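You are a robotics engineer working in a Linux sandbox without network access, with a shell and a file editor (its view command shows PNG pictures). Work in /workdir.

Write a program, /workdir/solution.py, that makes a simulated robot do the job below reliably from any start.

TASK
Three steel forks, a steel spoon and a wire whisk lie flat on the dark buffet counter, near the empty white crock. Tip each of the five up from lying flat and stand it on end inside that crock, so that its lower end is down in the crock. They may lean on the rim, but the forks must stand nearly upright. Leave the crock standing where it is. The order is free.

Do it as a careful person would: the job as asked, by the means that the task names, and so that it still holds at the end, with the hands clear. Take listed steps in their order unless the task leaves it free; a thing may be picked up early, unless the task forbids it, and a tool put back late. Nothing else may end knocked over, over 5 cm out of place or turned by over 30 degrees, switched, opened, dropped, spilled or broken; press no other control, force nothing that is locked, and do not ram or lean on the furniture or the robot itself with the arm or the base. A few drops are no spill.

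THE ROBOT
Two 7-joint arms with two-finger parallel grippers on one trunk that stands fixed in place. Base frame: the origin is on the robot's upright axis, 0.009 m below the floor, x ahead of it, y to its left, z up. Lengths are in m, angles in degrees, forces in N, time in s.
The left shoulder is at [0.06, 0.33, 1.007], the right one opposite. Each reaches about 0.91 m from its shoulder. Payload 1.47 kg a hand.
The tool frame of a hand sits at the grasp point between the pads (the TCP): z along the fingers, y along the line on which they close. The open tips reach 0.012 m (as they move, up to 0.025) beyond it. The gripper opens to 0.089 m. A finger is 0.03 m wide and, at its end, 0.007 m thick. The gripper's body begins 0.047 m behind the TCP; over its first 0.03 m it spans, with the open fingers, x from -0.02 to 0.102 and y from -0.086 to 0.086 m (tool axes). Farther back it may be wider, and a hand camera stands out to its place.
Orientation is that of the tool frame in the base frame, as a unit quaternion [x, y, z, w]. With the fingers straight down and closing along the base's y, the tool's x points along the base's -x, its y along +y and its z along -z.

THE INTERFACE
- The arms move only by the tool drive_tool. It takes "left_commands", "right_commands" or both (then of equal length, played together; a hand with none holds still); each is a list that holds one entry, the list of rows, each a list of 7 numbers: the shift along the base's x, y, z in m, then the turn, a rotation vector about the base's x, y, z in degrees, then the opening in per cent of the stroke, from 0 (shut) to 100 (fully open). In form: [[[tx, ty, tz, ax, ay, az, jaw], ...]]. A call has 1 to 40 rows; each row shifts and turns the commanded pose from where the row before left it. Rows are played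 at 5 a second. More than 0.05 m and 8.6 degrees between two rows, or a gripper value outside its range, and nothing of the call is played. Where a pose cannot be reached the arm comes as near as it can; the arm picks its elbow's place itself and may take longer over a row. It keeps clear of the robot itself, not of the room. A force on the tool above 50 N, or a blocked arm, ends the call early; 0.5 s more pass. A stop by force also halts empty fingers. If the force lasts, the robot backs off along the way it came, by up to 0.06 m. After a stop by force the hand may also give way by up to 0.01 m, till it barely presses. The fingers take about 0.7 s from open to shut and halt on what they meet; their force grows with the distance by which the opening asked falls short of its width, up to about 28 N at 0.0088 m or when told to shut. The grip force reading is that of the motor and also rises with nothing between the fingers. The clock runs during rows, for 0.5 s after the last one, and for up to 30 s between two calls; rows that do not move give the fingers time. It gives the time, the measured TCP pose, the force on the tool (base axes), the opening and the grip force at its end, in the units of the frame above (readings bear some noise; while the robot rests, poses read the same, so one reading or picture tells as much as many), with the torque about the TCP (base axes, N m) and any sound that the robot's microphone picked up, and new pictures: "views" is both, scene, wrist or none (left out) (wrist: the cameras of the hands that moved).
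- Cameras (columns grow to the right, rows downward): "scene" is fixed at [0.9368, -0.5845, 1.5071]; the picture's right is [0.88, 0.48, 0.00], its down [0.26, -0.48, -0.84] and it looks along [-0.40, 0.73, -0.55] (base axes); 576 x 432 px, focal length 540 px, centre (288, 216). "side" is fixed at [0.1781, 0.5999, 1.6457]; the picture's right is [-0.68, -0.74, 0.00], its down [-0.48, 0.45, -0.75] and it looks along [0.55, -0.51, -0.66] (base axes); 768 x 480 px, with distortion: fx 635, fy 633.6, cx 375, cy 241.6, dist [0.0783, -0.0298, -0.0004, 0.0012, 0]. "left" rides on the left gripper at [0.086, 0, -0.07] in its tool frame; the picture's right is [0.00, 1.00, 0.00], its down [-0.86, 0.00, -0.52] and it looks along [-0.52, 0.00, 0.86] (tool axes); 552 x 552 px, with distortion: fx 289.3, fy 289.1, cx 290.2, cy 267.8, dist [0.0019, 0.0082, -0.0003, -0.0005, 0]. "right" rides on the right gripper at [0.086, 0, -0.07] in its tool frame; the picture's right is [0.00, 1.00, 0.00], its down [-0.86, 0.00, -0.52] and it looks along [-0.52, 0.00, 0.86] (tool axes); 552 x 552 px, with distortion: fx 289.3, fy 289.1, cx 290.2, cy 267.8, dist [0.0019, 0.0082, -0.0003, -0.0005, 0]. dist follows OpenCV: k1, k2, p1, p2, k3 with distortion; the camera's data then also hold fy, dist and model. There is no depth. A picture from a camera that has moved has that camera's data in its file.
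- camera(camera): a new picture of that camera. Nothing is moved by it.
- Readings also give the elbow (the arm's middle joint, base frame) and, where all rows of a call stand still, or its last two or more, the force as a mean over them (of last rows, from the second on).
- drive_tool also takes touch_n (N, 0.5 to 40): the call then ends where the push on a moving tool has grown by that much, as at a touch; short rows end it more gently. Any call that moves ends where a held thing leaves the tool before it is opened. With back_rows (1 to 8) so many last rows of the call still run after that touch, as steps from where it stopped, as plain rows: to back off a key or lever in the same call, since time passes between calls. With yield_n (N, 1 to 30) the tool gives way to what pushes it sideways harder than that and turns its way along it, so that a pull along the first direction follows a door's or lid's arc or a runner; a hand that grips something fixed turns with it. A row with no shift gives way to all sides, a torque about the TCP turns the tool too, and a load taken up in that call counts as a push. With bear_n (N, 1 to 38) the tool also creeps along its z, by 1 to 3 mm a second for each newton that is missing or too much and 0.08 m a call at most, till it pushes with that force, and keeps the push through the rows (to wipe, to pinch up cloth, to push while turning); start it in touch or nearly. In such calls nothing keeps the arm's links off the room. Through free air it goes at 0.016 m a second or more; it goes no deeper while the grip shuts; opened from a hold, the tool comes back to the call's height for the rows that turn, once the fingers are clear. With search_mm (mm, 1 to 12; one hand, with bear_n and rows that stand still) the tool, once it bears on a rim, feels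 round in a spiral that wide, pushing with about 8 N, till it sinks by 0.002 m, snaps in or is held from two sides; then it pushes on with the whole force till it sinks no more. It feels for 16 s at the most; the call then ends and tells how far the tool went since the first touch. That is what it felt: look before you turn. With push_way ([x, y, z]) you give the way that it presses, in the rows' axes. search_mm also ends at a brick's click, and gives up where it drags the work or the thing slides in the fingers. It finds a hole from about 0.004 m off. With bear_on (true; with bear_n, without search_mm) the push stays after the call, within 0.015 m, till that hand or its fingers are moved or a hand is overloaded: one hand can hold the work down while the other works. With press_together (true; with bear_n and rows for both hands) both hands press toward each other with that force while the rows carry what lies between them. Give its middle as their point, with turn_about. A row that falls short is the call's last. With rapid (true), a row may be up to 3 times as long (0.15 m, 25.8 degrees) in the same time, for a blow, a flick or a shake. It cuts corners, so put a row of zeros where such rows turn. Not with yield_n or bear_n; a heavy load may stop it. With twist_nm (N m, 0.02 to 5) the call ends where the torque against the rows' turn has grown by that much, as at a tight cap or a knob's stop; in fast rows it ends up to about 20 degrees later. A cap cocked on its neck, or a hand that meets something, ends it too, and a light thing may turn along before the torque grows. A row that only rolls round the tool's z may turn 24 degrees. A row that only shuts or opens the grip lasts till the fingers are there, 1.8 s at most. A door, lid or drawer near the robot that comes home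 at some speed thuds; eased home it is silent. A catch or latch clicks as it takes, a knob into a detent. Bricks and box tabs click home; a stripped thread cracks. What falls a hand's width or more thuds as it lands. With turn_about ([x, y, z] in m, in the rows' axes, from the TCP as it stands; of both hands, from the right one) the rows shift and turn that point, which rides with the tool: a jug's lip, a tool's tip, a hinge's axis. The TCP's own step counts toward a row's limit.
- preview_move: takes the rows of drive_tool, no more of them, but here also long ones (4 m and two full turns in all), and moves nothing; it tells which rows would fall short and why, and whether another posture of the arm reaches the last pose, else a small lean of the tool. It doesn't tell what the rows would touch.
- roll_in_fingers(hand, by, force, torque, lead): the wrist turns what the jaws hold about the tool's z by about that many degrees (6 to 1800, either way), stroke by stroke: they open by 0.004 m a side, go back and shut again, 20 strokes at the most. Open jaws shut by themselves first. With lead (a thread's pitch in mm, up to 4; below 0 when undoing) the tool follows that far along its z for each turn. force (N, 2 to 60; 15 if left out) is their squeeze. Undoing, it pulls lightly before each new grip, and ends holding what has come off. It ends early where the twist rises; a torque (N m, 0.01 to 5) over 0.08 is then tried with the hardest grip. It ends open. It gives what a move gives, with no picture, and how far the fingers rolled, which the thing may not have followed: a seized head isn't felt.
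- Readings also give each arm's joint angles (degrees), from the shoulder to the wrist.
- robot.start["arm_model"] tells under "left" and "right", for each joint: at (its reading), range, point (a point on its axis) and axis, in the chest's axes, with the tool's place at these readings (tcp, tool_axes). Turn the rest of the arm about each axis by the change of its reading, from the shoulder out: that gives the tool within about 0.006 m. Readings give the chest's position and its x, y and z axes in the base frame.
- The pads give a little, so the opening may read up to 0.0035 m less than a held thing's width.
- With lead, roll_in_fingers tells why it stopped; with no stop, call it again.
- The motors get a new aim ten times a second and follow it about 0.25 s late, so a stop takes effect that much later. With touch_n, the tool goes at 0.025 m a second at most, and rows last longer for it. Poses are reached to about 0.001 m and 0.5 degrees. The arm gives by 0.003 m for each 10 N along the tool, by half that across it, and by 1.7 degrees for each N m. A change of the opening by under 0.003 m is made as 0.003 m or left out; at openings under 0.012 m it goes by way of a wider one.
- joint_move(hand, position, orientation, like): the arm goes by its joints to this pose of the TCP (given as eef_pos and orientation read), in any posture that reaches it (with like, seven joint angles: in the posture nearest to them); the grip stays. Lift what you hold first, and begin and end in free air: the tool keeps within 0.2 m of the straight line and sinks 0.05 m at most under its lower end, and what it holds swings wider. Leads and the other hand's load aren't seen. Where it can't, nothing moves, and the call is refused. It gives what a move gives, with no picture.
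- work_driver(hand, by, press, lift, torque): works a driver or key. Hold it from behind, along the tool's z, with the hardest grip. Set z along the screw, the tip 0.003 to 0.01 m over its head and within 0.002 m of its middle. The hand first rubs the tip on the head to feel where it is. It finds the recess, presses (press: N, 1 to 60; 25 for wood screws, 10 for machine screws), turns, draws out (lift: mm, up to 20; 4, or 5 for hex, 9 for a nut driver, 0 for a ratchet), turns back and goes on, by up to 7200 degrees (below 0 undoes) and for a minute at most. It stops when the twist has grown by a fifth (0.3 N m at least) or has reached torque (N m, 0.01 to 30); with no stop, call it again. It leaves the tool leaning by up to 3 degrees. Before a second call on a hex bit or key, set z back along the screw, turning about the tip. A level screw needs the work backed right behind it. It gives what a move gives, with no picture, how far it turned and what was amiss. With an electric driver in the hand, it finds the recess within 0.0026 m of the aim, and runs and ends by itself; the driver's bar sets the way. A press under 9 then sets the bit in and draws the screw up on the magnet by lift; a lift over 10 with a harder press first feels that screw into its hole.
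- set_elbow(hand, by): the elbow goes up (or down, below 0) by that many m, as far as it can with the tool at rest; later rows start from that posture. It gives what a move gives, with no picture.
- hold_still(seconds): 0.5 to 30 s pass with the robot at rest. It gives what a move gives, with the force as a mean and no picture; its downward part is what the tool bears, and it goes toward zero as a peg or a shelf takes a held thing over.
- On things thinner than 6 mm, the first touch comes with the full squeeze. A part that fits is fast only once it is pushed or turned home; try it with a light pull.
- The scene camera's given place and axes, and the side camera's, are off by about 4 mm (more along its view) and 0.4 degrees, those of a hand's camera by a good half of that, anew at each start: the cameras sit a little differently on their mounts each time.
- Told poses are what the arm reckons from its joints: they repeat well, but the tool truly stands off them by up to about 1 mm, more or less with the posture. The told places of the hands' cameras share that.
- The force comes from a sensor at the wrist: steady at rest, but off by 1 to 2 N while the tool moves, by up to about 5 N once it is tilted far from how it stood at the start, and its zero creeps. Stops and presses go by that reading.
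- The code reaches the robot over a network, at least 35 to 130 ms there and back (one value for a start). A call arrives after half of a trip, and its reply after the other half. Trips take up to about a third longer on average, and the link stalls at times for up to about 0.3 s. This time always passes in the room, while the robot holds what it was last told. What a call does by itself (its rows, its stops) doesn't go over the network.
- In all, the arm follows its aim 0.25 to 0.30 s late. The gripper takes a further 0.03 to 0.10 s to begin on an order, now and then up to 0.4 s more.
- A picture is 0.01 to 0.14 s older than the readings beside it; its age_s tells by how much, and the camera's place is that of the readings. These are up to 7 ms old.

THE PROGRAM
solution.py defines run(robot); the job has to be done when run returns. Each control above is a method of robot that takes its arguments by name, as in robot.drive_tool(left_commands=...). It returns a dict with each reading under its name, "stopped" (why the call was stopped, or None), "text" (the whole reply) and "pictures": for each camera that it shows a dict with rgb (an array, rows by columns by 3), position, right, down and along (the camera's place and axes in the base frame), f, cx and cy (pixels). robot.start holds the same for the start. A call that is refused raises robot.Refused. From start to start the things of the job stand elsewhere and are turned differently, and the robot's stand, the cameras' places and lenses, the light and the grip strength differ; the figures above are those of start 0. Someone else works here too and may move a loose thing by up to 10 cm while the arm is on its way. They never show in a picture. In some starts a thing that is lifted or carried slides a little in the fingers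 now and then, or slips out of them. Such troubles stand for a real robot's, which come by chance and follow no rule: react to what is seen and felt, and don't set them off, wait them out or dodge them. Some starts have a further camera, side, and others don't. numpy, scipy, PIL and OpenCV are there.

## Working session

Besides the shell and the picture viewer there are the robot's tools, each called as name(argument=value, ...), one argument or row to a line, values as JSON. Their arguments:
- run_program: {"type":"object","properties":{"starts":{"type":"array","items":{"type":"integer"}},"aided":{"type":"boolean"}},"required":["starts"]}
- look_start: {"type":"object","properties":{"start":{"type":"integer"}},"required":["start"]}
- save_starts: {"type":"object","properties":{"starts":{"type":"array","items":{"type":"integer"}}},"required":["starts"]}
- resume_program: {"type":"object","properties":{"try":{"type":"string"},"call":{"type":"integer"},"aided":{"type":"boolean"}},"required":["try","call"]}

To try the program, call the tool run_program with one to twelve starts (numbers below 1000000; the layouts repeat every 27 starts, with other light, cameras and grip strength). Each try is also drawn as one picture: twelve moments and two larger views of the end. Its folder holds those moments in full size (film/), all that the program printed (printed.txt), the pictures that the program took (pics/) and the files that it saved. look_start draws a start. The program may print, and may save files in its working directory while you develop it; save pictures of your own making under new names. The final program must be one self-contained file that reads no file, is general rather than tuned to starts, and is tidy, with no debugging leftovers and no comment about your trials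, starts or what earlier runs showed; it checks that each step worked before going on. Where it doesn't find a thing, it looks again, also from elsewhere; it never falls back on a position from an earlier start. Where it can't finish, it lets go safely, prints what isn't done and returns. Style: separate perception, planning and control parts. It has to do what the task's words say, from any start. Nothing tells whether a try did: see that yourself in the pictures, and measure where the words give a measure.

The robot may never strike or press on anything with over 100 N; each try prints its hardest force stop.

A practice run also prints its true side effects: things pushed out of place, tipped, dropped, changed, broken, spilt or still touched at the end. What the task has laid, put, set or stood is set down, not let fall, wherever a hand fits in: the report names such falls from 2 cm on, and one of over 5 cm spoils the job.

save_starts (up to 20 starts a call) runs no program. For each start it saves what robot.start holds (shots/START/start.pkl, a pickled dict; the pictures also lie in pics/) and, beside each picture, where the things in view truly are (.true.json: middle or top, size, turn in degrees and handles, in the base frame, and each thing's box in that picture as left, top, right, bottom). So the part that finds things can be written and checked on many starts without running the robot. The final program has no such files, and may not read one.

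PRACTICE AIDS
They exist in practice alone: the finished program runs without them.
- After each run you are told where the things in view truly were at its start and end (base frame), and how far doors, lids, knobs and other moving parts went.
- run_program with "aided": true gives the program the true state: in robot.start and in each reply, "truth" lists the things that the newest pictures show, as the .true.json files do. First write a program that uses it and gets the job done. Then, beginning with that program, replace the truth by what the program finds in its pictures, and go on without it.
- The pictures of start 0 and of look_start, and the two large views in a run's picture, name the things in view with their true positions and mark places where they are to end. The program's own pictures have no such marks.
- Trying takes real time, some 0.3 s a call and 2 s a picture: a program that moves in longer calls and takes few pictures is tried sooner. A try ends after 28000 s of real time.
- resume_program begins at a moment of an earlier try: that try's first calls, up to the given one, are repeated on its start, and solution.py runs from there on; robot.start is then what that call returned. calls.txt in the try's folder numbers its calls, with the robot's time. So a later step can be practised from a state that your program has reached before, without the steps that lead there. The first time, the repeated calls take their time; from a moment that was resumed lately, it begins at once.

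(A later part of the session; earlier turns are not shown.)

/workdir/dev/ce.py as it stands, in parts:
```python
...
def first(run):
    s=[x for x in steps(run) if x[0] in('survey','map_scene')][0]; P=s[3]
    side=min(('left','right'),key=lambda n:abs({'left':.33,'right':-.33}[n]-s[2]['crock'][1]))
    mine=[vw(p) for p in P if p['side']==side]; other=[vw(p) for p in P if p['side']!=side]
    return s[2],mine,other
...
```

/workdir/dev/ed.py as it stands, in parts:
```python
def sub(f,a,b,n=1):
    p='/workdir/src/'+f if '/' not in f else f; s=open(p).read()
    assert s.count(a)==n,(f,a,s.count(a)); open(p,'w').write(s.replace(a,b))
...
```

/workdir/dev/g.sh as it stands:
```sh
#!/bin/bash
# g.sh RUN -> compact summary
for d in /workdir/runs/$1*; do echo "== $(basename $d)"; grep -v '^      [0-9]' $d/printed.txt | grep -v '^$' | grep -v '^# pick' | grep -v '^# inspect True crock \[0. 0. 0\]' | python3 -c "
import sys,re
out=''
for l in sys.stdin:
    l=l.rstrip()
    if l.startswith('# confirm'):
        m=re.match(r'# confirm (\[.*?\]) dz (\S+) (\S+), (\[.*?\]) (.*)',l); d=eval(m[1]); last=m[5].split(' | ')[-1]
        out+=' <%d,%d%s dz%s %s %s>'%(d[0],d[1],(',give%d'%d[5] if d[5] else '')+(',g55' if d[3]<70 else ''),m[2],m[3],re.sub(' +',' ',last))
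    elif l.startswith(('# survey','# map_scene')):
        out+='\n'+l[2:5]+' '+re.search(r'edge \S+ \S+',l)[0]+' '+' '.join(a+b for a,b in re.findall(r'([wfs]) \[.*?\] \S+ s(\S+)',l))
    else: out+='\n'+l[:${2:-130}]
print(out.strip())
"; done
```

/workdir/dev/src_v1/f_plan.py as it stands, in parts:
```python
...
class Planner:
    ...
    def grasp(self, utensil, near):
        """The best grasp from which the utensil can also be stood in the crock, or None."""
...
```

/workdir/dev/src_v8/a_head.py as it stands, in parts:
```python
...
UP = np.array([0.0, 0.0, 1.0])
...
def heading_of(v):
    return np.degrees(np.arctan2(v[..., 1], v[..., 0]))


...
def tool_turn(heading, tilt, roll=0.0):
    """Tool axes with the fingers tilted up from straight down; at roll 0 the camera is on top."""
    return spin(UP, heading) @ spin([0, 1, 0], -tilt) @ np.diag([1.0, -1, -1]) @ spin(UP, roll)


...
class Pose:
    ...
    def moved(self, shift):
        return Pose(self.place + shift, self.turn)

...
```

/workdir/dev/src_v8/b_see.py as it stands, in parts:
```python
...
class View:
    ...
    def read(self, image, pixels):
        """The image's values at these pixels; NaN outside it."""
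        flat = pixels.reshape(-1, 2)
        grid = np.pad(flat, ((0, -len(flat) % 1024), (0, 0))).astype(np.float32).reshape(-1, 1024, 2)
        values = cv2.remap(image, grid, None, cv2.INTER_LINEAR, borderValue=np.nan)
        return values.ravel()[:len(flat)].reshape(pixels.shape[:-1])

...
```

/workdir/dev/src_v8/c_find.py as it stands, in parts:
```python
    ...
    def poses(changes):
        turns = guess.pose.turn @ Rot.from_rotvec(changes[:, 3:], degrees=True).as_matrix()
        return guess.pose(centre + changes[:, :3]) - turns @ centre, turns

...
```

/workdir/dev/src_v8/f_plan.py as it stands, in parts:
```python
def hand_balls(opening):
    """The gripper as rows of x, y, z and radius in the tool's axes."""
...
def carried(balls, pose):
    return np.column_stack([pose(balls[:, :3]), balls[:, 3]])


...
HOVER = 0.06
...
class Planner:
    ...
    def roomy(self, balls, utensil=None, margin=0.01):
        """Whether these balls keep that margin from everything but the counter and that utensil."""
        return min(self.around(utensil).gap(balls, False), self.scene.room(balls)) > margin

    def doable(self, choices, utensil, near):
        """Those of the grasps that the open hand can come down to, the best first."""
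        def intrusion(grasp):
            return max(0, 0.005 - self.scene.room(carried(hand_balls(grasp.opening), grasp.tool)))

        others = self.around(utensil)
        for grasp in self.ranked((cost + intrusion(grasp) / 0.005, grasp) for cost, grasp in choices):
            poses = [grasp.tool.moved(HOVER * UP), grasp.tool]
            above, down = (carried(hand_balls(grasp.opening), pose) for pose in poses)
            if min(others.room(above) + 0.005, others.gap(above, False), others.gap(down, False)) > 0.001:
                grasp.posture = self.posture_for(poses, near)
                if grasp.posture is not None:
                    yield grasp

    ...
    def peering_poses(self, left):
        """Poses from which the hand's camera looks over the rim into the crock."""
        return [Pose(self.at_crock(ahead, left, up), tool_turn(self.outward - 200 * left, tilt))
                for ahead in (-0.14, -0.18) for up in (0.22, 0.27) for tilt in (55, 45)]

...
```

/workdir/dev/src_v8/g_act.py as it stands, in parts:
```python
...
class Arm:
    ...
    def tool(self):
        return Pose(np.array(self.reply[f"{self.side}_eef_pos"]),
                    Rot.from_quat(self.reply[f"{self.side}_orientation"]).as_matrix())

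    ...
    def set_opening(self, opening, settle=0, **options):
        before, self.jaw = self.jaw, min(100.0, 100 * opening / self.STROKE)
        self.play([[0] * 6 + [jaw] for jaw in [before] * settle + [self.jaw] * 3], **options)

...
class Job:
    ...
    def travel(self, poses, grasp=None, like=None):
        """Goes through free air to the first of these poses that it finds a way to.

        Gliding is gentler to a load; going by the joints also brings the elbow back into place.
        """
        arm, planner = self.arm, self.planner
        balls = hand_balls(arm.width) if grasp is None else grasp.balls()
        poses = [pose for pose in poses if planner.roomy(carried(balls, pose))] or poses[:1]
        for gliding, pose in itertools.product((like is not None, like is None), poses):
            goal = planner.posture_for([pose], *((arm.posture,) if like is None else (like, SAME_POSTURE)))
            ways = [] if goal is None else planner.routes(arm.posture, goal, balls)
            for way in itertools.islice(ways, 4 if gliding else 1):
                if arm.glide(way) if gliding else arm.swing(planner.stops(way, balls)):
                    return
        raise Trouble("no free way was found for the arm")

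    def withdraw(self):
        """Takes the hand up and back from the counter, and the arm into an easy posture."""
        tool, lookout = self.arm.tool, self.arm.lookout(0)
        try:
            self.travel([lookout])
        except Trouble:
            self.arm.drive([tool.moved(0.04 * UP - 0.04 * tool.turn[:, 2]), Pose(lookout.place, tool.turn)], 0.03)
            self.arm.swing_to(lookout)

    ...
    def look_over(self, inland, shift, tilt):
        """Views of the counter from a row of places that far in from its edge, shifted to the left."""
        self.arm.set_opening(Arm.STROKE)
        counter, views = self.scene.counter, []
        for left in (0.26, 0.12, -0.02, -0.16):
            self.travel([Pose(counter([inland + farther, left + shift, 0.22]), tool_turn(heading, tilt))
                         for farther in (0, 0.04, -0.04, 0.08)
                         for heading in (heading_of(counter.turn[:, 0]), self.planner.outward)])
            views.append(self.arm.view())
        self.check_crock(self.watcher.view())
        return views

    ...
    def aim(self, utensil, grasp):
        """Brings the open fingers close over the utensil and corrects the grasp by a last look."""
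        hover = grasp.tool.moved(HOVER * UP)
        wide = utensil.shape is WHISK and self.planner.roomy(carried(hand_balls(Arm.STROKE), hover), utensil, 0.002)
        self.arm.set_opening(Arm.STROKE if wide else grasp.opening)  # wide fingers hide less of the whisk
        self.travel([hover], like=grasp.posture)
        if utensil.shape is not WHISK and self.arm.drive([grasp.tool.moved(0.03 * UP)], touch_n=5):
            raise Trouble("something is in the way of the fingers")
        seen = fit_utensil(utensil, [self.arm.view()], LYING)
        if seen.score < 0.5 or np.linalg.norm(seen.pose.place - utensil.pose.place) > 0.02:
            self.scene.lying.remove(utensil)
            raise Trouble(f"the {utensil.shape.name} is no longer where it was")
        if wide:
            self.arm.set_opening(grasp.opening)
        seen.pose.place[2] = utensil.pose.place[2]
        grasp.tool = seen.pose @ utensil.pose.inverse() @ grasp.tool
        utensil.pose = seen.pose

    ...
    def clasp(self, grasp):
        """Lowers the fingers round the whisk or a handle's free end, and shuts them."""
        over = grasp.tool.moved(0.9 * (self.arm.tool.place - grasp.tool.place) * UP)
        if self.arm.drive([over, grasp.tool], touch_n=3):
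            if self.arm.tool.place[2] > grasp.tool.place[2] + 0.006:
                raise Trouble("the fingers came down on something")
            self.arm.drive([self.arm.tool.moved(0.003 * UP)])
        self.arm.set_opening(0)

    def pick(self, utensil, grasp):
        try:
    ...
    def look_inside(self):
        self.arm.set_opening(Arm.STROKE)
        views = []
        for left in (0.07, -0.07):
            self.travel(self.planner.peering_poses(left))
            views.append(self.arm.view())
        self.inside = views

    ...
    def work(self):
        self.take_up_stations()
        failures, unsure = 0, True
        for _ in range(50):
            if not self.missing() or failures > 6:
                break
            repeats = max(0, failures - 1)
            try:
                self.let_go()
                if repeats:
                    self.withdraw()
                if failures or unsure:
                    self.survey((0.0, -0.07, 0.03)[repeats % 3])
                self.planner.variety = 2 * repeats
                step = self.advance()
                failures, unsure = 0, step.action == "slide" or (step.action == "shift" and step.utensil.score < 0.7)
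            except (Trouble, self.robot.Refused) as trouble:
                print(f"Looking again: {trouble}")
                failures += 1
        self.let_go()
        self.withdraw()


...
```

run_program(
  starts=[1085,1086,1087,1088,1090,1094,1099,1104],
  aided=true,
)

```text
start 1085: the program ran to its end; ended at 739 s after 379 calls; force stops 0; side effects: none; picture: runs/049_start1085/film.png
truly, at the start (base frame, m): fork middle [0.622, 0.028, 0.861], turned -6.0 degrees; fork middle [0.629, 0.098, 0.861], turned -6.0 degrees; fork middle [0.728, 0.182, 0.861], turned 39.0 degrees; spoon middle [0.609, -0.086, 0.862], turned -42.0 degrees; cutlery crock middle [0.778, 0.034, 0.922], turned -5.0 degrees; whisk middle [0.727, 0.319, 0.881], turned 167.0 degrees
truly, at the end (base frame, m): fork middle [0.77, 0.073, 0.943], turned -78.0 degrees; fork middle [0.744, 0.009, 0.944], turned 28.0 degrees; fork middle [0.739, 0.049, 0.944], turned -23.0 degrees; spoon middle [0.795, -0.004, 0.943], turned 117.0 degrees; cutlery crock middle [0.778, 0.034, 0.922], turned -5.0 degrees; whisk middle [0.82, 0.047, 1.004], turned -7.0 degrees; serving tongs middle [0.543, -0.34, 0.898], turned -92.0 degrees; bread loaf middle [0.633, -0.443, 0.919], turned -93.0 degrees; bread loaf middle [0.651, -0.268, 0.919], turned -93.0 degrees; bread board middle [0.592, -0.351, 0.869], turned -92.0 degrees; butter portion middle [0.848, -0.578, 1.202], turned -97.0 degrees
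truly, parts that move: milk jug lid turns from 0 (shut) to 85 (open) degrees: -0 at the start, -0 to -0 on the way, -0 at the end; cereal-side toaster cancel button slides from 0 (shut) to 2 (open) mm: -0 at the start, -0 to -0 on the way, -0 at the end; cereal-side toaster browning dial turns from 0 (shut) to 250 (open) degrees: 100 at the start, 100 to 100 on the way, 100 at the end; granola dispenser knob turns from 0 (shut) to 360 (open) degrees: -0 at the start, -0 to -0 on the way, -0 at the end; cereal cabinet drawer slides from 0 (shut) to 400 (open) mm: 0 at the start, 0 to 0 on the way, 0 at the end; oat rings dispenser knob turns from 0 (shut) to 360 (open) degrees: -0 at the start, -0 to -0 on the way, 0 at the end; corn flakes dispenser knob turns from 0 (shut) to 360 (open) degrees: -0 at the start, -0 to -0 on the way, -0 at the end; cereal-side toaster lever slides from 0 (shut) to 76 (open) mm: -0 at the start, -0 to -0 on the way, -0 at the end

start 1086: the program ran to its end; ended at 1034 s after 525 calls; force stops 0; side effects: none; picture: runs/049_start1086/film.png
truly, at the start (base frame, m): fork middle [0.645, 0.095, 0.852], turned -4.0 degrees; fork middle [0.649, 0.165, 0.852], turned -4.0 degrees; fork middle [0.669, 0.237, 0.852], turned -8.0 degrees; spoon middle [0.636, 0.006, 0.852], turned -4.0 degrees; cutlery crock middle [0.811, 0.13, 0.913], turned 76.0 degrees; whisk middle [0.742, 0.358, 0.872], turned 151.0 degrees; serving tongs middle [0.581, -0.276, 0.888], turned -90.0 degrees
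truly, at the end (base frame, m): fork middle [0.797, 0.17, 0.935], turned -81.0 degrees; fork middle [0.78, 0.102, 0.934], turned 26.0 degrees; fork middle [0.775, 0.137, 0.936], turned -14.0 degrees; spoon middle [0.828, 0.092, 0.932], turned 109.0 degrees; cutlery crock middle [0.811, 0.13, 0.913], turned 76.0 degrees; whisk middle [0.841, 0.158, 0.995], turned 69.0 degrees; serving tongs middle [0.581, -0.276, 0.888], turned -90.0 degrees; bread loaf middle [0.674, -0.376, 0.909], turned -91.0 degrees; butter portion middle [0.895, -0.502, 1.192], turned -94.0 degrees; bread loaf middle [0.686, -0.2, 0.909], turned -91.0 degrees; bread board middle [0.63, -0.285, 0.859], turned -90.0 degrees; peanut butter portion middle [0.894, -0.562, 1.193], turned -92.0 degrees
truly, parts that move: milk jug lid turns from 0 (shut) to 85 (open) degrees: -0 at the start, -0 to -0 on the way, -0 at the end; cereal cabinet drawer slides from 0 (shut) to 400 (open) mm: 35.8 at the start, 35.8 to 35.8 on the way, 35.8 at the end; cereal-side toaster cancel button slides from 0 (shut) to 2 (open) mm: -0 at the start, -0 to -0 on the way, -0 at the end; cereal-side toaster browning dial turns from 0 (shut) to 250 (open) degrees: 100 at the start, 100 to 100 on the way, 100 at the end; granola dispenser knob turns from 0 (shut) to 360 (open) degrees: -0 at the start, -0 to -0 on the way, -0 at the end; oat rings dispenser knob turns from 0 (shut) to 360 (open) degrees: -0 at the start, -0 to -0 on the way, 0 at the end; corn flakes dispenser knob turns from 0 (shut) to 360 (open) degrees: -0 at the start, -0 to -0 on the way, -0 at the end; cereal-side toaster lever slides from 0 (shut) to 76 (open) mm: -0 at the start, -0 to -0 on the way, -0 at the end

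start 1087: the program ran to its end; ended at 796 s after 406 calls; force stops 0; side effects: none; picture: runs/049_start1087/film.png
truly, at the start (base frame, m): fork middle [0.647, 0.239, 0.848], turned -3.0 degrees; fork middle [0.614, 0.326, 0.848], turned 7.0 degrees; fork middle [0.606, 0.395, 0.848], turned 7.0 degrees; spoon middle [0.656, 0.121, 0.848], turned 23.0 degrees; cutlery crock middle [0.793, 0.347, 0.909], turned 7.0 degrees; whisk middle [0.644, 0.5, 0.868], turned 7.0 degrees
truly, at the end (base frame, m): fork middle [0.782, 0.383, 0.929], turned -85.0 degrees; fork middle [0.757, 0.341, 0.932], turned 3.0 degrees; fork middle [0.776, 0.307, 0.931], turned 54.0 degrees; spoon middle [0.822, 0.324, 0.929], turned 171.0 degrees; cutlery crock middle [0.793, 0.347, 0.909], turned 7.0 degrees; whisk middle [0.82, 0.374, 0.992], turned 40.0 degrees; butter portion middle [0.978, -0.285, 1.188], turned -84.0 degrees; bread loaf middle [0.737, -0.202, 0.905], turned -80.0 degrees; serving tongs middle [0.627, -0.12, 0.884], turned -79.0 degrees; peanut butter portion middle [0.987, -0.345, 1.189], turned -82.0 degrees; bread loaf middle [0.717, -0.027, 0.905], turned -80.0 degrees; butter portion middle [1.039, -0.279, 1.188], turned -86.0 degrees; bread board middle [0.677, -0.12, 0.855], turned -79.0 degrees; cream cheese portion middle [0.992, -0.405, 1.191], turned -84.0 degrees; butter portion middle [1.003, -0.281, 1.038], turned -86.0 degrees; peanut butter portion middle [1.046, -0.338, 1.189], turned -81.0 degrees
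truly, parts that move: milk jug lid turns from 0 (shut) to 85 (open) degrees: -0 at the start, -0 to -0 on the way, -0 at the end; cereal-side toaster cancel button slides from 0 (shut) to 2 (open) mm: -0 at the start, -0 to -0 on the way, -0 at the end; cereal-side toaster browning dial turns from 0 (shut) to 250 (open) degrees: 100 at the start, 100 to 100 on the way, 100 at the end; oat rings dispenser knob turns from 0 (shut) to 360 (open) degrees: -0 at the start, -0 to -0 on the way, -0 at the end; granola dispenser knob turns from 0 (shut) to 360 (open) degrees: -0 at the start, -0 to -0 on the way, 0 at the end; cereal cabinet drawer slides from 0 (shut) to 400 (open) mm: 0 at the start, 0 to 0 on the way, 0 at the end; corn flakes dispenser knob turns from 0 (shut) to 360 (open) degrees: -0 at the start, -0 to -0 on the way, -0 at the end; cereal-side toaster lever slides from 0 (shut) to 76 (open) mm: -0 at the start, -0 to -0 on the way, -0 at the end

start 1088: the program ran to its end; ended at 804 s after 387 calls; force stops 0; side effects: crock was pushed out of place; picture: runs/049_start1088/film.png
truly, at the start (base frame, m): fork middle [0.532, -0.383, 0.859], turned 125.0 degrees; crock top [0.701, -0.444, 0.858], turned -47.0 degrees; fork middle [0.577, -0.313, 0.859], turned -47.0 degrees; fork middle [0.718, -0.312, 0.859], turned -44.0 degrees; spoon middle [0.517, -0.505, 0.859], turned -44.0 degrees; cutlery crock middle [0.701, -0.444, 0.92], turned -47.0 degrees; whisk middle [0.79, -0.217, 0.879], turned -73.0 degrees; bread loaf middle [0.355, -0.605, 0.916], turned -134.0 degrees; serving tongs middle [0.227, -0.589, 0.895], turned -133.0 degrees; cereal-side toaster cancel button middle [0.464, -0.674, 0.89], slid to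 -0.0 (shut 0.0, open 0.002); bread board middle [0.257, -0.629, 0.866], turned -133.0 degrees; cereal-side toaster browning dial middle [0.418, -0.713, 0.89], turned to 100.0 degrees (shut 0.0, open 250.0); cereal-side toaster lever middle [0.524, -0.782, 0.975], slid to -0.0 (shut 0.0, open 0.076); bread loaf middle [0.227, -0.726, 0.916], turned -134.0 degrees; granola dispenser knob middle [0.778, -0.57, 1.052], turned to -0.0 degrees (shut 0.0, open 360.0)
truly, at the end (base frame, m): fork middle [0.695, -0.34, 0.943], turned -6.0 degrees; fork middle [0.705, -0.371, 0.942], turned 11.0 degrees; fork middle [0.712, -0.301, 0.942], turned -71.0 degrees; spoon middle [0.757, -0.366, 0.939], turned 132.0 degrees; cutlery crock middle [0.733, -0.34, 0.92], turned -165.0 degrees; whisk middle [0.768, -0.303, 1.001], turned 61.0 degrees; apple middle [1.001, 0.134, 1.073], turned -72.0 degrees
truly, parts that move: cereal-side toaster cancel button slides from 0 (shut) to 2 (open) mm: -0 at the start, -0 to -0 on the way, -0 at the end; cereal-side toaster browning dial turns from 0 (shut) to 250 (open) degrees: 100 at the start, 100 to 100 on the way, 100 at the end; cereal-side toaster lever slides from 0 (shut) to 76 (open) mm: -0 at the start, -0 to -0 on the way, -0 at the end; granola dispenser knob turns from 0 (shut) to 360 (open) degrees: -0 at the start, -0 to -0 on the way, -0 at the end; chafing dish lid turns from 0 (shut) to 68 (open) degrees: -0 at the start, -0 to -0 on the way, -0 at the end; chafing dish heat dial turns from 0 (shut) to 120 (open) degrees: 0 at the start, 0 to 0 on the way, 0 at the end; milk jug lid turns from 0 (shut) to 85 (open) degrees: -0 at the start, -0 to -0 on the way, -0 at the end; oat rings dispenser knob turns from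 0 (shut) to 360 (open) degrees: -0 at the start, -0 to -0 on the way, 0 at the end

start 1090: the program ran to its end; ended at 646 s after 339 calls; force stops 0; side effects: none; picture: runs/049_start1090/film.png
truly, at the start (base frame, m): fork middle [0.605, 0.049, 0.853], turned -17.0 degrees; fork middle [0.612, 0.137, 0.853], turned -4.0 degrees; fork middle [0.667, 0.231, 0.853], turned 178.0 degrees; spoon middle [0.642, -0.049, 0.853], turned 153.0 degrees; cutlery crock middle [0.777, 0.078, 0.914], turned -90.0 degrees; whisk middle [0.674, 0.345, 0.873], turned -166.0 degrees; serving tongs middle [0.542, -0.304, 0.889], turned -90.0 degrees; bread loaf middle [0.647, -0.228, 0.91], turned -91.0 degrees
truly, at the end (base frame, m): fork middle [0.745, 0.05, 0.936], turned 28.0 degrees; fork middle [0.736, 0.091, 0.936], turned -25.0 degrees; fork middle [0.765, 0.119, 0.936], turned -74.0 degrees; spoon middle [0.796, 0.045, 0.933], turned 140.0 degrees; cutlery crock middle [0.778, 0.078, 0.914], turned -90.0 degrees; whisk middle [0.81, 0.095, 0.996], turned 26.0 degrees; serving tongs middle [0.542, -0.304, 0.889], turned -90.0 degrees; bread loaf middle [0.635, -0.404, 0.91], turned -91.0 degrees; bread loaf middle [0.647, -0.228, 0.91], turned -91.0 degrees; bread board middle [0.591, -0.313, 0.86], turned -90.0 degrees
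truly, parts that move: milk jug lid turns from 0 (shut) to 85 (open) degrees: -0 at the start, -0 to -0 on the way, -0 at the end; cereal-side toaster cancel button slides from 0 (shut) to 2 (open) mm: -0 at the start, -0 to -0 on the way, -0 at the end; cereal-side toaster browning dial turns from 0 (shut) to 250 (open) degrees: 100 at the start, 100 to 100 on the way, 100 at the end; granola dispenser knob turns from 0 (shut) to 360 (open) degrees: -0 at the start, -0 to -0 on the way, -0 at the end; oat rings dispenser knob turns from 0 (shut) to 360 (open) degrees: -0 at the start, -0 to -0 on the way, -0 at the end; cereal cabinet drawer slides from 0 (shut) to 400 (open) mm: 0 at the start, 0 to 0 on the way, 0 at the end; corn flakes dispenser knob turns from 0 (shut) to 360 (open) degrees: -0 at the start, -0 to -0 on the way, -0 at the end; cereal-side toaster lever slides from 0 (shut) to 76 (open) mm: -0 at the start, -0 to -0 on the way, -0 at the end

start 1094: the program ran to its end; ended at 753 s after 375 calls; force stops 0; side effects: none; picture: runs/049_start1094/film.png
truly, at the start (base frame, m): fork middle [0.549, -0.459, 0.856], turned -50.0 degrees; crock top [0.693, -0.474, 0.855], turned -51.0 degrees; fork middle [0.58, -0.333, 0.855], turned -51.0 degrees; fork middle [0.635, -0.289, 0.855], turned -51.0 degrees; spoon middle [0.432, -0.46, 0.856], turned -24.0 degrees; cutlery crock middle [0.693, -0.474, 0.916], turned -51.0 degrees; whisk middle [0.801, -0.262, 0.875], turned -24.0 degrees; bread loaf middle [0.336, -0.607, 0.913], turned -138.0 degrees; serving tongs middle [0.209, -0.581, 0.892], turned -137.0 degrees; bread board middle [0.236, -0.623, 0.863], turned -137.0 degrees; bread loaf middle [0.199, -0.718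, 0.913], turned -138.0 degrees; cereal-side toaster cancel button middle [0.439, -0.685, 0.887], slid to -0.0 (shut 0.0, open 0.002); cereal-side toaster browning dial middle [0.39, -0.719, 0.887], turned to 100.0 degrees (shut 0.0, open 250.0)
truly, at the end (base frame, m): fork middle [0.668, -0.445, 0.938], turned 35.0 degrees; fork middle [0.684, -0.469, 0.934], turned -21.0 degrees; fork middle [0.701, -0.42, 0.938], turned -79.0 degrees; spoon middle [0.71, -0.493, 0.933], turned 33.0 degrees; cutlery crock middle [0.704, -0.461, 0.916], turned -68.0 degrees; whisk middle [0.736, -0.466, 0.979], turned 7.0 degrees; apple middle [1.037, 0.08, 1.07], turned -77.0 degrees
truly, parts that move: cereal-side toaster cancel button slides from 0 (shut) to 2 (open) mm: -0 at the start, -0 to -0 on the way, -0 at the end; cereal-side toaster browning dial turns from 0 (shut) to 250 (open) degrees: 100 at the start, 100 to 100 on the way, 100 at the end; milk jug lid turns from 0 (shut) to 85 (open) degrees: -0 at the start, -0 to -0 on the way, -0 at the end; oat rings dispenser knob turns from 0 (shut) to 360 (open) degrees: -0 at the start, -0 to -0 on the way, -0 at the end; corn flakes dispenser knob turns from 0 (shut) to 360 (open) degrees: -0 at the start, -0 to -0 on the way, -0 at the end; granola dispenser knob turns from 0 (shut) to 360 (open) degrees: -0 at the start, -0 to -0 on the way, -0 at the end; cereal cabinet drawer slides from 0 (shut) to 400 (open) mm: 0 at the start, 0 to 0 on the way, 0 at the end; cereal-side toaster lever slides from 0 (shut) to 76 (open) mm: -0 at the start, -0 to -0 on the way, -0 at the end

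start 1099: the program ran to its end; ended at 780 s after 399 calls; force stops 0; side effects: none; picture: runs/049_start1099/film.png
truly, at the start (base frame, m): fork middle [0.585, 0.119, 0.857], turned 6.0 degrees; fork middle [0.578, 0.188, 0.857], turned 6.0 degrees; fork middle [0.566, 0.297, 0.857], turned 2.0 degrees; spoon middle [0.682, -0.001, 0.857], turned -16.0 degrees; cutlery crock middle [0.757, 0.206, 0.918], turned 6.0 degrees; whisk middle [0.611, 0.362, 0.876], turned 6.0 degrees; serving tongs middle [0.584, -0.258, 0.893], turned -80.0 degrees; bread loaf middle [0.675, -0.166, 0.914], turned -81.0 degrees; bread board middle [0.634, -0.258, 0.864], turned -80.0 degrees
truly, at the end (base frame, m): fork middle [0.739, 0.244, 0.939], turned -60.0 degrees; fork middle [0.731, 0.174, 0.94], turned 35.0 degrees; fork middle [0.716, 0.21, 0.939], turned -20.0 degrees; spoon middle [0.779, 0.174, 0.938], turned 133.0 degrees; cutlery crock middle [0.757, 0.206, 0.918], turned 6.0 degrees; whisk middle [0.797, 0.227, 0.999], turned 63.0 degrees; serving tongs middle [0.584, -0.258, 0.893], turned -80.0 degrees; bread loaf middle [0.692, -0.341, 0.914], turned -81.0 degrees; bread loaf middle [0.675, -0.166, 0.914], turned -81.0 degrees; bread board middle [0.634, -0.258, 0.864], turned -80.0 degrees; butter portion middle [0.931, -0.429, 1.197], turned -85.0 degrees
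truly, parts that move: milk jug lid turns from 0 (shut) to 85 (open) degrees: -0 at the start, -0 to -0 on the way, -0 at the end; cereal-side toaster cancel button slides from 0 (shut) to 2 (open) mm: -0 at the start, -0 to -0 on the way, -0 at the end; cereal-side toaster browning dial turns from 0 (shut) to 250 (open) degrees: 100 at the start, 100 to 100 on the way, 100 at the end; granola dispenser knob turns from 0 (shut) to 360 (open) degrees: -0 at the start, -0 to -0 on the way, -0 at the end; oat rings dispenser knob turns from 0 (shut) to 360 (open) degrees: -0 at the start, -0 to -0 on the way, 0 at the end; cereal cabinet drawer slides from 0 (shut) to 400 (open) mm: 0 at the start, 0 to 0 on the way, 0 at the end; corn flakes dispenser knob turns from 0 (shut) to 360 (open) degrees: -0 at the start, -0 to -0 on the way, -0 at the end; cereal-side toaster lever slides from 0 (shut) to 76 (open) mm: -0 at the start, -0 to -0 on the way, -0 at the end

start 1104: the program ran to its end; ended at 553 s after 284 calls; force stops 0; side effects: none; picture: runs/049_start1104/film.png
truly, at the start (base frame, m): fork middle [0.714, 0.12, 0.86], turned -2.0 degrees; fork middle [0.628, 0.213, 0.86], turned -4.0 degrees; fork middle [0.658, 0.293, 0.86], turned 152.0 degrees; spoon middle [0.686, 0.051, 0.86], turned 7.0 degrees; cutlery crock middle [0.807, 0.2, 0.921], turned -4.0 degrees; whisk middle [0.701, 0.428, 0.88], turned 0.0 degrees; serving tongs middle [0.557, -0.228, 0.896], turned -90.0 degrees; bread loaf middle [0.662, -0.153, 0.917], turned -91.0 degrees; bread board middle [0.606, -0.237, 0.867], turned -90.0 degrees
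truly, at the end (base frame, m): fork middle [0.793, 0.24, 0.943], turned -59.0 degrees; fork middle [0.778, 0.172, 0.943], turned 40.0 degrees; fork middle [0.767, 0.21, 0.942], turned -21.0 degrees; spoon middle [0.833, 0.173, 0.941], turned 125.0 degrees; cutlery crock middle [0.807, 0.2, 0.921], turned -4.0 degrees; whisk middle [0.839, 0.226, 1.004], turned 5.0 degrees; bread loaf middle [0.65, -0.328, 0.917], turned -91.0 degrees; serving tongs middle [0.557, -0.228, 0.896], turned -90.0 degrees; bread loaf middle [0.662, -0.153, 0.917], turned -91.0 degrees; bread board middle [0.606, -0.237, 0.867], turned -90.0 degrees; cereal-side toaster browning dial middle [0.782, -0.189, 0.891], turned to 100.0 degrees (shut 0.0, open 250.0)
truly, parts that move: cereal-side toaster browning dial turns from 0 (shut) to 250 (open) degrees: 100 at the start, 100 to 100 on the way, 100 at the end; milk jug lid turns from 0 (shut) to 85 (open) degrees: -0 at the start, -0 to -0 on the way, -0 at the end; cereal cabinet drawer slides from 0 (shut) to 400 (open) mm: 53.8 at the start, 53.8 to 53.8 on the way, 53.8 at the end; cereal-side toaster cancel button slides from 0 (shut) to 2 (open) mm: -0 at the start, -0 to -0 on the way, -0 at the end; oat rings dispenser knob turns from 0 (shut) to 360 (open) degrees: -0 at the start, -0 to -0 on the way, -0 at the end; granola dispenser knob turns from 0 (shut) to 360 (open) degrees: -0 at the start, -0 to -0 on the way, -0 at the end; corn flakes dispenser knob turns from 0 (shut) to 360 (open) degrees: -0 at the start, -0 to -0 on the way, -0 at the end; cereal-side toaster lever slides from 0 (shut) to 76 (open) mm: -0 at the start, -0 to -0 on the way, -0 at the end
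```

```bash
cd /workdir && dev/g.sh 049 | grep -v 'dropped for practice' | sed -E 's/# inspect False crock (\[[^]]*\]).*err/insp \1/; s/sur edge \S+ \S+/sur/; s/Looking again/LA/' | uniq | cut -c1-260
```

```text
== 049_start1085
sur w0.64 f0.84 f0.84 f0.84 s0.74 <-45,-40 dz-1 0.91 s[-1 4 -2] t85>
# DROP whisk foot [20.  9. 17.] lean 13 toward 45 [([32, 25, 3], 61)]
sur w0.54 f0.82 f0.80 f0.78
sur w0.72 f0.84 f0.83 f0.83
LA: no free way was found for the arm
sur w0.73 f0.84 f0.83 f0.83
LA: no free way was found for the arm
sur w0.60 f0.83 f0.83 f0.79
LA: no free way was found for the arm
sur w0.66 f0.88 f0.83 f0.77
LA: no free way was found for the arm
sur w0.70 f0.84 f0.83 f0.82 <45,-40 dz-3 0.61 w[-10 -9 -1] t88> <125,-50 dz-1 0.92 f[1 3 0] t102> <-180,0 dz-0 0.91 f[ 1 2 -1] t99> <-125,50 dz0 0.83 f[ 1 3 -1] t99>
All five stand in the crock
== 049_start1086
sur w0.66 f0.84 f0.79 s0.78 f0.77
LA: the spoon did not come up with the fingers
sur w0.68 f0.84 f0.78 f0.75 s0.75
# DROP spoon foot [11. -2.  3.] lean 41 toward -95 [([12, -15, 1], 174)]
sur w0.70 f0.82 f0.78 s0.78O f0.75
LA: the fork is no longer where it was
sur w0.64 s0.83O f0.83 f0.80 f0.73 <-45,-40 dz-0 0.91 s[ 1 1 -1] t101>
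LA: stopped in row 7 (left hand): the held thing left the tool; the commanded pose is now the measured one
sur w0.65 f0.83 f0.79 f0.75
# DROP whisk foot [20.  9. 17.] lean 11 toward 37 [([35, 20, 2], 168)]
sur f0.82 f0.74 f0.71
# DROP fork foot [14. 11.  3.] lean 11 toward -164 [([7, -4, 1], 0), ([7, 3, 1], 0), ([11, 20, 0], 174)]
sur f0.83 f0.72O f0.70 <125,-50 dz1 0.92 f[3 0 0] t100> <-180,0 dz2 0.9 f[-3 2 -1] t79>
sur f0.61
LA: stopped in row 19 (left hand): the held thing left the tool; the commanded pose is now the measured one
sur w0.55 f0.81
sur w0.66 f0.86
insp [0. 0. 0] [-6 12 -5] t83 <65,-40 dz-3 0.62 w[-9 -3 -3] t84> <-125,50 dz-1 0.76 f[-2 -1 0] t101>
All five stand in the crock
== 049_start1087
sur w0.83 f0.87 f0.84 s0.81 f0.77 <-45,-40 dz-1 0.84 s[ 1 -8 0] t84>
# DROP whisk foot [11. 12.  9.] lean 9 toward -10 [([30, 9, 3], 19)]
sur w0.56 f0.85 f0.83 f0.68
sur w0.79 f0.86 f0.83 f0.77
insp [0. 0. 0] [-3 -1  0] t90 <45,0 dz2 0.65 w[ 0 -8 -2] t78> <125,-50 dz1 0.88 f[ 7 -1 1] t100>
# DROP fork foot [13.  9.  3.] lean 13 toward -39 [([22, 4, 9], 100), ([6, 1, 0], 0), ([24, 8, 0], 0)]
sur f0.81 f0.76
# DROP fork foot [14. -1.  3.] lean 20 toward 51 [([24, 5, 9], 104), ([22, 13, 0], 127), ([24, 8, 0], 0)]
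sur f0.79 f0.68E
# slide fork st -0.05 by [-0.06  -0.007  0.   ]
sur f0.81 f0.70O
sur f0.87O f0.81 <180,0 dz1 0.83 f[ 0 -1 0] t78>
# slide fork st -0.05 by [-0.056  0.02   0.   ]
sur f0.79 <-125,50 dz1 0.76 f[-3 0 0] t98>
All five stand in the crock
== 049_start1088
sur w0.69 s0.87 f0.85 f0.83 f0.78
# DROP spoon foot [14. -3.  3.] lean 12 toward -4 [([23, -9, 1], 0)]
sur w0.69 f0.86 f0.82 s0.80 f0.78
# slide spoon st -0.05 by [0.001 0.02  0.   ]
sur w0.69 f0.88 f0.86 f0.80 s0.78
# slide spoon st 0.06 by [0.001 0.02  0.   ]
sur w0.69 f0.89 f0.87 f0.81 s0.80
# DROP fork foot [9. 3. 3.] lean 36 toward -116 [([4, -4, 0], 174), ([4, 0, 0], 3), ([4, 6, 0], 2)]
sur w0.69 f0.86 f0.83O f0.81 s0.80 <125,-50 dz3 0.89 f[ 0 0 -2] t98> <179,-10 dz4 0.95 f[-3 0 -1] t79> <-133,10,give15 dz4 0.84 f[ 3 1 -1] t99> <-45,-40 dz2 0.91 s[0 0 0] t80>
sur w0.67
# DROP whisk foot [ 4. 29.  1.] lean 51 toward -18 [([18, 21, 2], 72)]
sur w0.83 <45,-40 dz-6 0.75 w[-16 -11 -1] t94>
All five stand in the crock
== 049_start1090
sur w0.71 f0.83 f0.82 f0.79 s0.78
# DROP spoon foot [16. -8.  3.] lean 59 toward -165 [([6, -12, 1], 0)]
sur w0.72 f0.84 f0.83 f0.80 s0.79
# DROP spoon foot [11. -4.  3.] lean 20 toward -54 [([19, -12, 1], 0)]
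sur w0.72 f0.83 f0.79 s0.77 f0.75 <-45,-40 dz1 0.91 s[ 1 -1 -2] t81> <44,40 dz2 0.61 w[-3 -2 -2] t74> <125,-50 dz0 0.75 f[ 1 -1 -2] t98> <180,0 dz-2 0.93 f[ 0 0 -2] t99>
LA: stopped in row 8 (left hand): the held thing left the tool; the commanded pose is now the measured one
sur f0.78 <-125,50 dz-1 0.92 f[-2 2 -2] t98>
All five stand in the crock
== 049_start1094
sur w0.81 f0.87 f0.86 s0.84 f0.79 <-45,-40 dz-1 0.89 s[-1 -1 0] t81>
# DROP whisk foot [17.  9. 12.] lean 14 toward 6 [([5, 1, 3], 40)]
sur w0.60 f0.73 f0.72 <44,40 dz0 0.68 w[-14 2 2] t92>
# DROP fork foot [14. -0. 11.] lean 16 toward 51 [([23, -7, 1], 0), ([7, 1, 1], 0), ([6, 10, 1], 1)]
sur f0.89 f0.81 f0.80 <125,-50 dz-0 0.81 f[1 0 0] t100>
# DROP fork foot [10. -3.  3.] lean 41 toward 110 [([23, -7, 1], 0), ([14, 11, 0], 174), ([21, 2, 9], 100)]
sur f0.89 f0.86O <-139,10 dz1 0.97 f[ 1 -4 0] t77>
# slide fork st -0.05 by [-0.031  0.051  0.   ]
sur f0.85 <174,40,give24 dz-1 0.72 f[2 0 0] t102>
All five stand in the crock
== 049_start1099
sur w0.77 s0.89 f0.87 f0.80 f0.78 <-45,-40 dz-1 0.92 s[ 1 1 -3] t82>
# DROP whisk foot [10. 17.  3.] lean 14 toward -19 [([27, 13, 3], 3)]
sur w0.62 f0.86 f0.80 f0.77
sur w0.69 f0.87 f0.81 f0.77
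# DROP whisk foot [14. 15.  7.] lean 10 toward -21 [([32, 7, 3], 3)]
sur w0.65 f0.89 f0.71 f0.69
sur w0.64 f0.87 f0.81 f0.77
# DROP whisk foot [13. 21.  1.] lean 19 toward -21 [([31, 21, 2], 142)]
sur w0.57 f0.89 f0.71 f0.68
sur w0.66 f0.87 f0.80 f0.77
insp [0. 0. 0] [-10   7 -11] t83 <45,0 dz-8 0.58 w[-11 -1 -3] t86> <125,-50 dz-1 0.82 f[ 3 0 -2] t100> <-180,-10 dz1 0.89 f[ 2 2 -2] t100> <-125,50 dz-1 0.87 f[-2 2 -3] t99>
All five stand in the crock
== 049_start1104
sur w0.72 s0.88 f0.87 f0.86 f0.74
LA: the spoon is no longer where it was
sur w0.71 f0.88 s0.87 f0.86 f0.74 <-45,-40 dz-3 0.9 s[-1 -1 -1] t80>
insp [0. 0. 0] [-1 -1  0] t88 <45,0 dz2 0.62 w[ 1 -7 1] t80>
# DROP fork foot [16. -6.  3.] lean 25 toward -143 [([9, -17, 1], 0), ([7, 0, 1], 0), ([9, 9, 1], 0)]
sur f0.88 f0.86 f0.74 <125,-50 dz-2 0.83 f[ 0 0 -1] t100> <-180,-10 dz2 0.87 f[ 3 -2 0] t100> <-125,50 dz3 0.8 f[ 4 0 -1] t100>
All five stand in the crock
```

```bash
cd /workdir && for r in 1088 1094; do echo == $r; python3 - $r <<'E'
import re,sys,numpy as np
L=open(f'/workdir/runs/049_start{sys.argv[1]}/printed.txt').read().split('\n'); old=None
for i,l in enumerate(L):
    m=re.search(r'cu (\[.*?\]) y(\S+)',l)
    if m:
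        p=np.array(eval(m[1]))
        if old is not None and np.linalg.norm(p-old)>0.003:
            calls=[k for k in L[:i] if re.match(r'\s+[1-9]\d* |#|Look',k)]
            print('moved',np.round(p-old,3),m[2],'|',calls[-1].strip()[:170])
        old=p
E
done
```

```text
== 1088
moved [0.009 0.013 0.002] -57 | 114 drive r {} t 214.2 [0.6138, -0.5169, 0.9432] F [-2.7, -1.4, -1.9] w 0.0884 q [30, 12, -46, 123, -58, 23, 91]
moved [ 0.023  0.089 -0.001] -163 | 115 joint r {} t 215.3 [0.6343, -0.3588, 0.9869] F [-2.3, -0.7, -2.3] w 0.0884 q [41, 4, -38, 123, -61, 33, 91] [-3, 0, 3, 0, 0, 0, 0]
== 1094
moved [0.011 0.012 0.   ] -68 | 319 joint r {} t 638.9 [0.624, -0.4116, 0.9727] F [-1.1, 0.3, 1.4] w 0.0888 q [-2, 9, 8, 139, 46, -33, -13]
```

```bash
cd /workdir && grep -E '^ +(10[4-9]|11[0-6]) |^# slide' runs/049_start1088/printed.txt | cut -c1-175; echo; grep -E '^ +(31[2-9]|320) |^# slide' runs/049_start1094/printed.txt | cut -c1-175; echo; grep -B5 'no free way' runs/049_start1085/printed.txt | grep -v '^      0' | cut -c1-200 | head -24
```

```text
      104 drive r {'touch_n': 2.5} t 196.1 [0.5557, -0.2936, 0.8772] F [1.5, 0.9, 1.2] w 0.0108 q [37, 13, -34, 119, 10, 50, 45]  
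      105 drive r {} t 197.5 [0.5551, -0.2942, 0.8766] F [-0.3, -1.0, 1.8] w 0.0304 q [37, 13, -34, 119, 10, 50, 45]  
      106 drive r {} t 199.1 [0.5553, -0.2935, 0.9382] F [0.2, 0.2, -0.1] w 0.0304 q [38, 8, -35, 114, 5, 59, 48]  
      107 drive r {} t 200.7 [0.5554, -0.2935, 0.9377] F [0.4, 0.3, 0.0] w 0.0 q [38, 8, -35, 114, 5, 60, 48]  
      109 drive r {} t 204.0 [0.6131, -0.5374, 0.9398] F [-0.8, -0.6, -2.1] w 0.0 q [28, 13, -47, 123, -58, 20, 90]  
      110 drive r {'touch_n': 4} t 205.9 [0.6132, -0.5367, 0.9081] F [-0.8, -1.1, -2.0] w 0.0 q [28, 18, -48, 123, -61, 16, 96]  
      111 drive r {'touch_n': 2.5} t 209.2 [0.6133, -0.5372, 0.8863] F [-1.1, -1.0, -1.8] w 0.0 q [27, 22, -48, 123, -62, 13, 98]  stopped in row 14 (right hand): the force on
      112 drive r {'bear_n': 3} t 211.0 [0.6149, -0.5188, 0.8862] F [-0.6, -3.0, 2.5] w 0.0 q [30, 22, -48, 124, -62, 15, 102]  
      113 drive r {} t 212.4 [0.6143, -0.517, 0.943] F [-0.8, -1.4, -2.0] w 0.0 q [30, 12, -46, 123, -57, 24, 91]  
# slide spoon st -0.05 by [0.001 0.02  0.   ]
      114 drive r {} t 214.2 [0.6138, -0.5169, 0.9432] F [-2.7, -1.4, -1.9] w 0.0884 q [30, 12, -46, 123, -58, 23, 91]  
      115 joint r {} t 215.3 [0.6343, -0.3588, 0.9869] F [-2.3, -0.7, -2.3] w 0.0884 q [41, 4, -38, 123, -61, 33, 91] [-3, 0, 3, 0, 0, 0, 0] 
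      116 joint r {} t 217.5 [0.67, -0.037, 1.0725] F [-0.1, -1.4, -0.9] w 0.0884 q [39, 16, -8, 95, -44, 41, 69]  
# slide spoon st 0.06 by [0.001 0.02  0.   ]

      313 drive r {} t 624.5 [0.6231, -0.5398, 0.9346] F [-1.2, 1.3, 1.1] w 0.0 q [-10, 23, 9, 123, 66, -40, -39]  
      314 drive r {'touch_n': 4} t 626.4 [0.6237, -0.5397, 0.9034] F [-1.1, 1.2, 0.6] w 0.0 q [-10, 28, 9, 124, 61, -42, -33]  
      315 drive r {'touch_n': 2.5} t 629.9 [0.6237, -0.5399, 0.8815] F [-1.1, 1.1, 1.7] w 0.0 q [-11, 31, 9, 124, 57, -45, -29]  stopped in row 14 (right hand): the force on t
      316 drive r {'bear_n': 3} t 633.7 [0.5939, -0.4891, 0.8815] F [-0.5, 0.3, 2.3] w 0.0 q [-6, 28, 12, 131, 62, -50, -26]  
      317 drive r {} t 635.3 [0.5931, -0.489, 0.9413] F [-1.2, 0.9, 0.9] w 0.0 q [-5, 19, 12, 129, 73, -45, -39]  
# slide fork st -0.05 by [-0.031  0.051  0.   ]
      318 drive r {} t 637.4 [0.593, -0.4891, 0.9411] F [-2.1, 0.4, 0.5] w 0.0888 q [-5, 19, 12, 129, 73, -45, -39]  
      319 joint r {} t 638.9 [0.624, -0.4116, 0.9727] F [-1.1, 0.3, 1.4] w 0.0888 q [-2, 9, 8, 139, 46, -33, -13]  
      320 joint r {} t 640.4 [0.6716, -0.2336, 1.0303] F [-1.3, -0.9, 1.1] w 0.0888 q [16, 4, -4, 126, 20, 0, 5] [-5, 0, 5, 0, -2, 0, 2] 

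      135 drive l {'touch_n': 2.5} t 274.2 [0.7784, 0.3016, 0.885] F [0.6, 0.0, -0.2] w 0.0416 q [8, 49, -8, 62, 3, 60, 22]  
      136 drive l {} t 275.8 [0.7784, 0.3016, 0.885] F [0.5, -0.2, 0.1] w 0.0611 q [8, 49, -8, 62, 3, 60, 22]  
      137 drive l {} t 277.3 [0.779, 0.3012, 0.9439] F [0.5, -0.1, -0.1] w 0.0611 q [8, 49, -8, 52, 2, 70, 22]  
Looking again: no free way was found for the arm
--
      159 drive l {'touch_n': 2.5} t 322.3 [0.778, 0.3018, 0.8851] F [0.2, -0.3, 1.5] w 0.0416 q [5, 49, -3, 61, -2, 61, 25]  
      160 drive l {} t 323.7 [0.778, 0.3019, 0.8842] F [0.3, -0.3, 0.5] w 0.0611 q [5, 49, -3, 61, -2, 61, 25]  
      161 drive l {} t 325.3 [0.7786, 0.3022, 0.944] F [0.4, -0.2, 0.2] w 0.0611 q [5, 48, -3, 52, -2, 70, 25]  
Looking again: no free way was found for the arm
--
      184 drive l {'touch_n': 2.5} t 371.0 [0.7767, 0.3015, 0.8849] F [0.6, -0.1, -0.1] w 0.0413 q [8, 49, -9, 62, 3, 60, 22]  
      185 drive l {} t 372.4 [0.7768, 0.3016, 0.8848] F [0.3, -0.4, 0.2] w 0.0614 q [8, 48, -9, 62, 3, 60, 22]  
      186 drive l {} t 373.8 [0.7774, 0.3016, 0.9448] F [0.2, -0.1, -0.1] w 0.0614 q [8, 47, -9, 54, 3, 69, 22]  
Looking again: no free way was found for the arm
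--
      209 drive l {'touch_n': 2.5} t 419.8 [0.7771, 0.3007, 0.8855] F [0.6, -0.5, 0.5] w 0.039 q [5, 46, -6, 68, 11, 55, 17]  
      210 drive l {} t 421.3 [0.777, 0.3008, 0.8845] F [0.2, -0.8, -0.1] w 0.0611 q [5, 46, -6, 68, 11, 55, 17]  
      211 drive l {} t 422.9 [0.7776, 0.3011, 0.9447] F [0.6, -0.7, -0.8] w 0.0611 q [5, 44, -7, 61, 10, 64, 18]  
Looking again: no free way was found for the arm
```

```bash
cd /workdir && grep -c 'def approach' src/g_act.py; python3 - <<'E'
exec(open('/workdir/dev/ed.py').read())
sub('f_plan.py','''    def doable(self, choices, utensil, near):''','''    def free_poses(self, poses, balls):
        """Those of the poses at which there is room for these balls; failing that, the first."""
        return [pose for pose in poses if self.roomy(carried(balls, pose))] or poses[:1]

    def doable(self, choices, utensil, near):''')
sub('g_act.py','''        poses = [pose for pose in poses if planner.roomy(carried(balls, pose))] or poses[:1]
        for gliding, pose in itertools.product((like is not None, like is None), poses):
''','''        for gliding, pose in itertools.product((like is not None, like is None), planner.free_poses(poses, balls)):
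''')
sub('g_act.py','''    def withdraw(self):''','''    def approach(self, poses, opening, like=None):
        """Takes the empty hand to one of these poses. The fingers narrow before, but widen only there."""
        if opening < self.arm.width - 0.002:
            self.arm.set_opening(opening)
        self.travel(self.planner.free_poses(poses, hand_balls(opening)), like=like)
        if opening > self.arm.width + 0.002:
            self.arm.set_opening(opening)

    def withdraw(self):''')
sub('g_act.py','''        self.arm.set_opening(Arm.STROKE)
        counter, views = self.scene.counter, []
        for left in (0.26, 0.12, -0.02, -0.16):
            self.travel([Pose(counter([inland + farther, left + shift, 0.22]), tool_turn(heading, tilt))
                         for farther in (0, 0.04, -0.04, 0.08)
                         for heading in (heading_of(counter.turn[:, 0]), self.planner.outward)])
''','''        counter, views = self.scene.counter, []
        for left in (0.26, 0.12, -0.02, -0.16):
            self.approach([Pose(counter([inland + farther, left + shift, 0.22]), tool_turn(heading, tilt))
                           for farther in (0, 0.04, -0.04, 0.08)
                           for heading in (heading_of(counter.turn[:, 0]), self.planner.outward)], Arm.STROKE)
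''')
sub('g_act.py','''        self.arm.set_opening(Arm.STROKE if wide else grasp.opening)  # wide fingers hide less of the whisk
        self.travel([hover], like=grasp.posture)
''','''        self.approach([hover], Arm.STROKE if wide else grasp.opening, grasp.posture)  # wide fingers hide less
''')
sub('g_act.py','''        self.arm.set_opening(0)
        self.travel([grasp.tool.moved(HOVER * UP)], like=grasp.posture)
''','''        self.approach([grasp.tool.moved(HOVER * UP)], 0, grasp.posture)
''')
sub('g_act.py','''        self.arm.set_opening(Arm.STROKE)
        views = []
        for left in (0.07, -0.07):
            self.travel(self.planner.peering_poses(left))
''','''        views = []
        for left in (0.07, -0.07):
            self.approach(self.planner.peering_poses(left), Arm.STROKE)
''')
E
awk 'length>120 {print FILENAME":"FNR}' src/*.py; dev/b.sh; grep -n set_opening src/g_act.py | cut -c1-110
```

```text
0
1607 solution.py
56:    def set_opening(self, opening, settle=0, **options):
167:            self.arm.set_opening(opening)
170:            self.arm.set_opening(opening)
249:            self.arm.set_opening(grasp.opening)
264:        self.arm.set_opening(0, settle=3, bear_n=2)
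273:        self.arm.set_opening(0)
282:                self.arm.set_opening(grasp.opening)
298:        self.arm.set_opening(grasp.opening)
357:                    self.arm.set_opening(self.arm.width + grasp.slack)
418:            self.arm.set_opening(self.arm.width + 0.02)
```

```bash
cd /workdir && awk '/^ +126 /{p=1} /^ +136 /{p=0} p' runs/049_start1085/printed.txt | grep -v '^      0' | cut -c1-230
```

```text
(no output)
```

```bash
cd /workdir && grep -m1 -B16 'no free way' runs/049_start1085/printed.txt | grep -v '^      0' | cut -c1-230
```

```text
      127 drive l {} t 261.8 [0.7799, 0.3037, 0.9458] F [0.5, -0.4, 0.4] w 0.089 q [8, 49, -9, 51, 3, 71, 23]  
      128 drive l {'views': 'wrist'} t 262.6 [0.7794, 0.3043, 0.9452] F [0.5, -0.1, 0.2] w 0.089 q [8, 49, -9, 51, 2, 71, 23]  
      129 drive l {} t 264.1 [0.7794, 0.3042, 0.9452] F [0.5, -0.3, 0.2] w 0.0614 q [8, 49, -9, 51, 2, 71, 23]  
      130 drive l {'touch_n': 3} t 267.1 [0.779, 0.3014, 0.8854] F [0.6, -0.3, 0.4] w 0.0614 q [8, 50, -8, 60, 2, 61, 22]  
      131 drive l {} t 269.2 [0.7786, 0.3016, 0.8851] F [0.4, -0.2, -0.1] w 0.0416 q [8, 49, -8, 61, 3, 61, 22]  
      132 drive l {} t 270.3 [0.7785, 0.3013, 0.8897] F [0.4, -0.1, -0.4] w 0.0416 q [8, 49, -8, 60, 3, 62, 22]  
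# pick w [0.742, 0.288, 0.856] 20 s0.72 aim - st 0.040 w 0.0416 [-2 -5  4] t34
      134 drive l {} t 272.0 [0.7784, 0.3015, 0.9153] F [0.5, -0.1, -0.4] w 0.0416 q [8, 48, -8, 57, 3, 65, 22]  
      135 drive l {'touch_n': 2.5} t 274.2 [0.7784, 0.3016, 0.885] F [0.6, 0.0, -0.2] w 0.0416 q [8, 49, -8, 62, 3, 60, 22]  
      136 drive l {} t 275.8 [0.7784, 0.3016, 0.885] F [0.5, -0.2, 0.1] w 0.0611 q [8, 49, -8, 62, 3, 60, 22]  
      137 drive l {} t 277.3 [0.779, 0.3012, 0.9439] F [0.5, -0.1, -0.1] w 0.0611 q [8, 49, -8, 52, 2, 70, 22]  
Looking again: no free way was found for the arm
```

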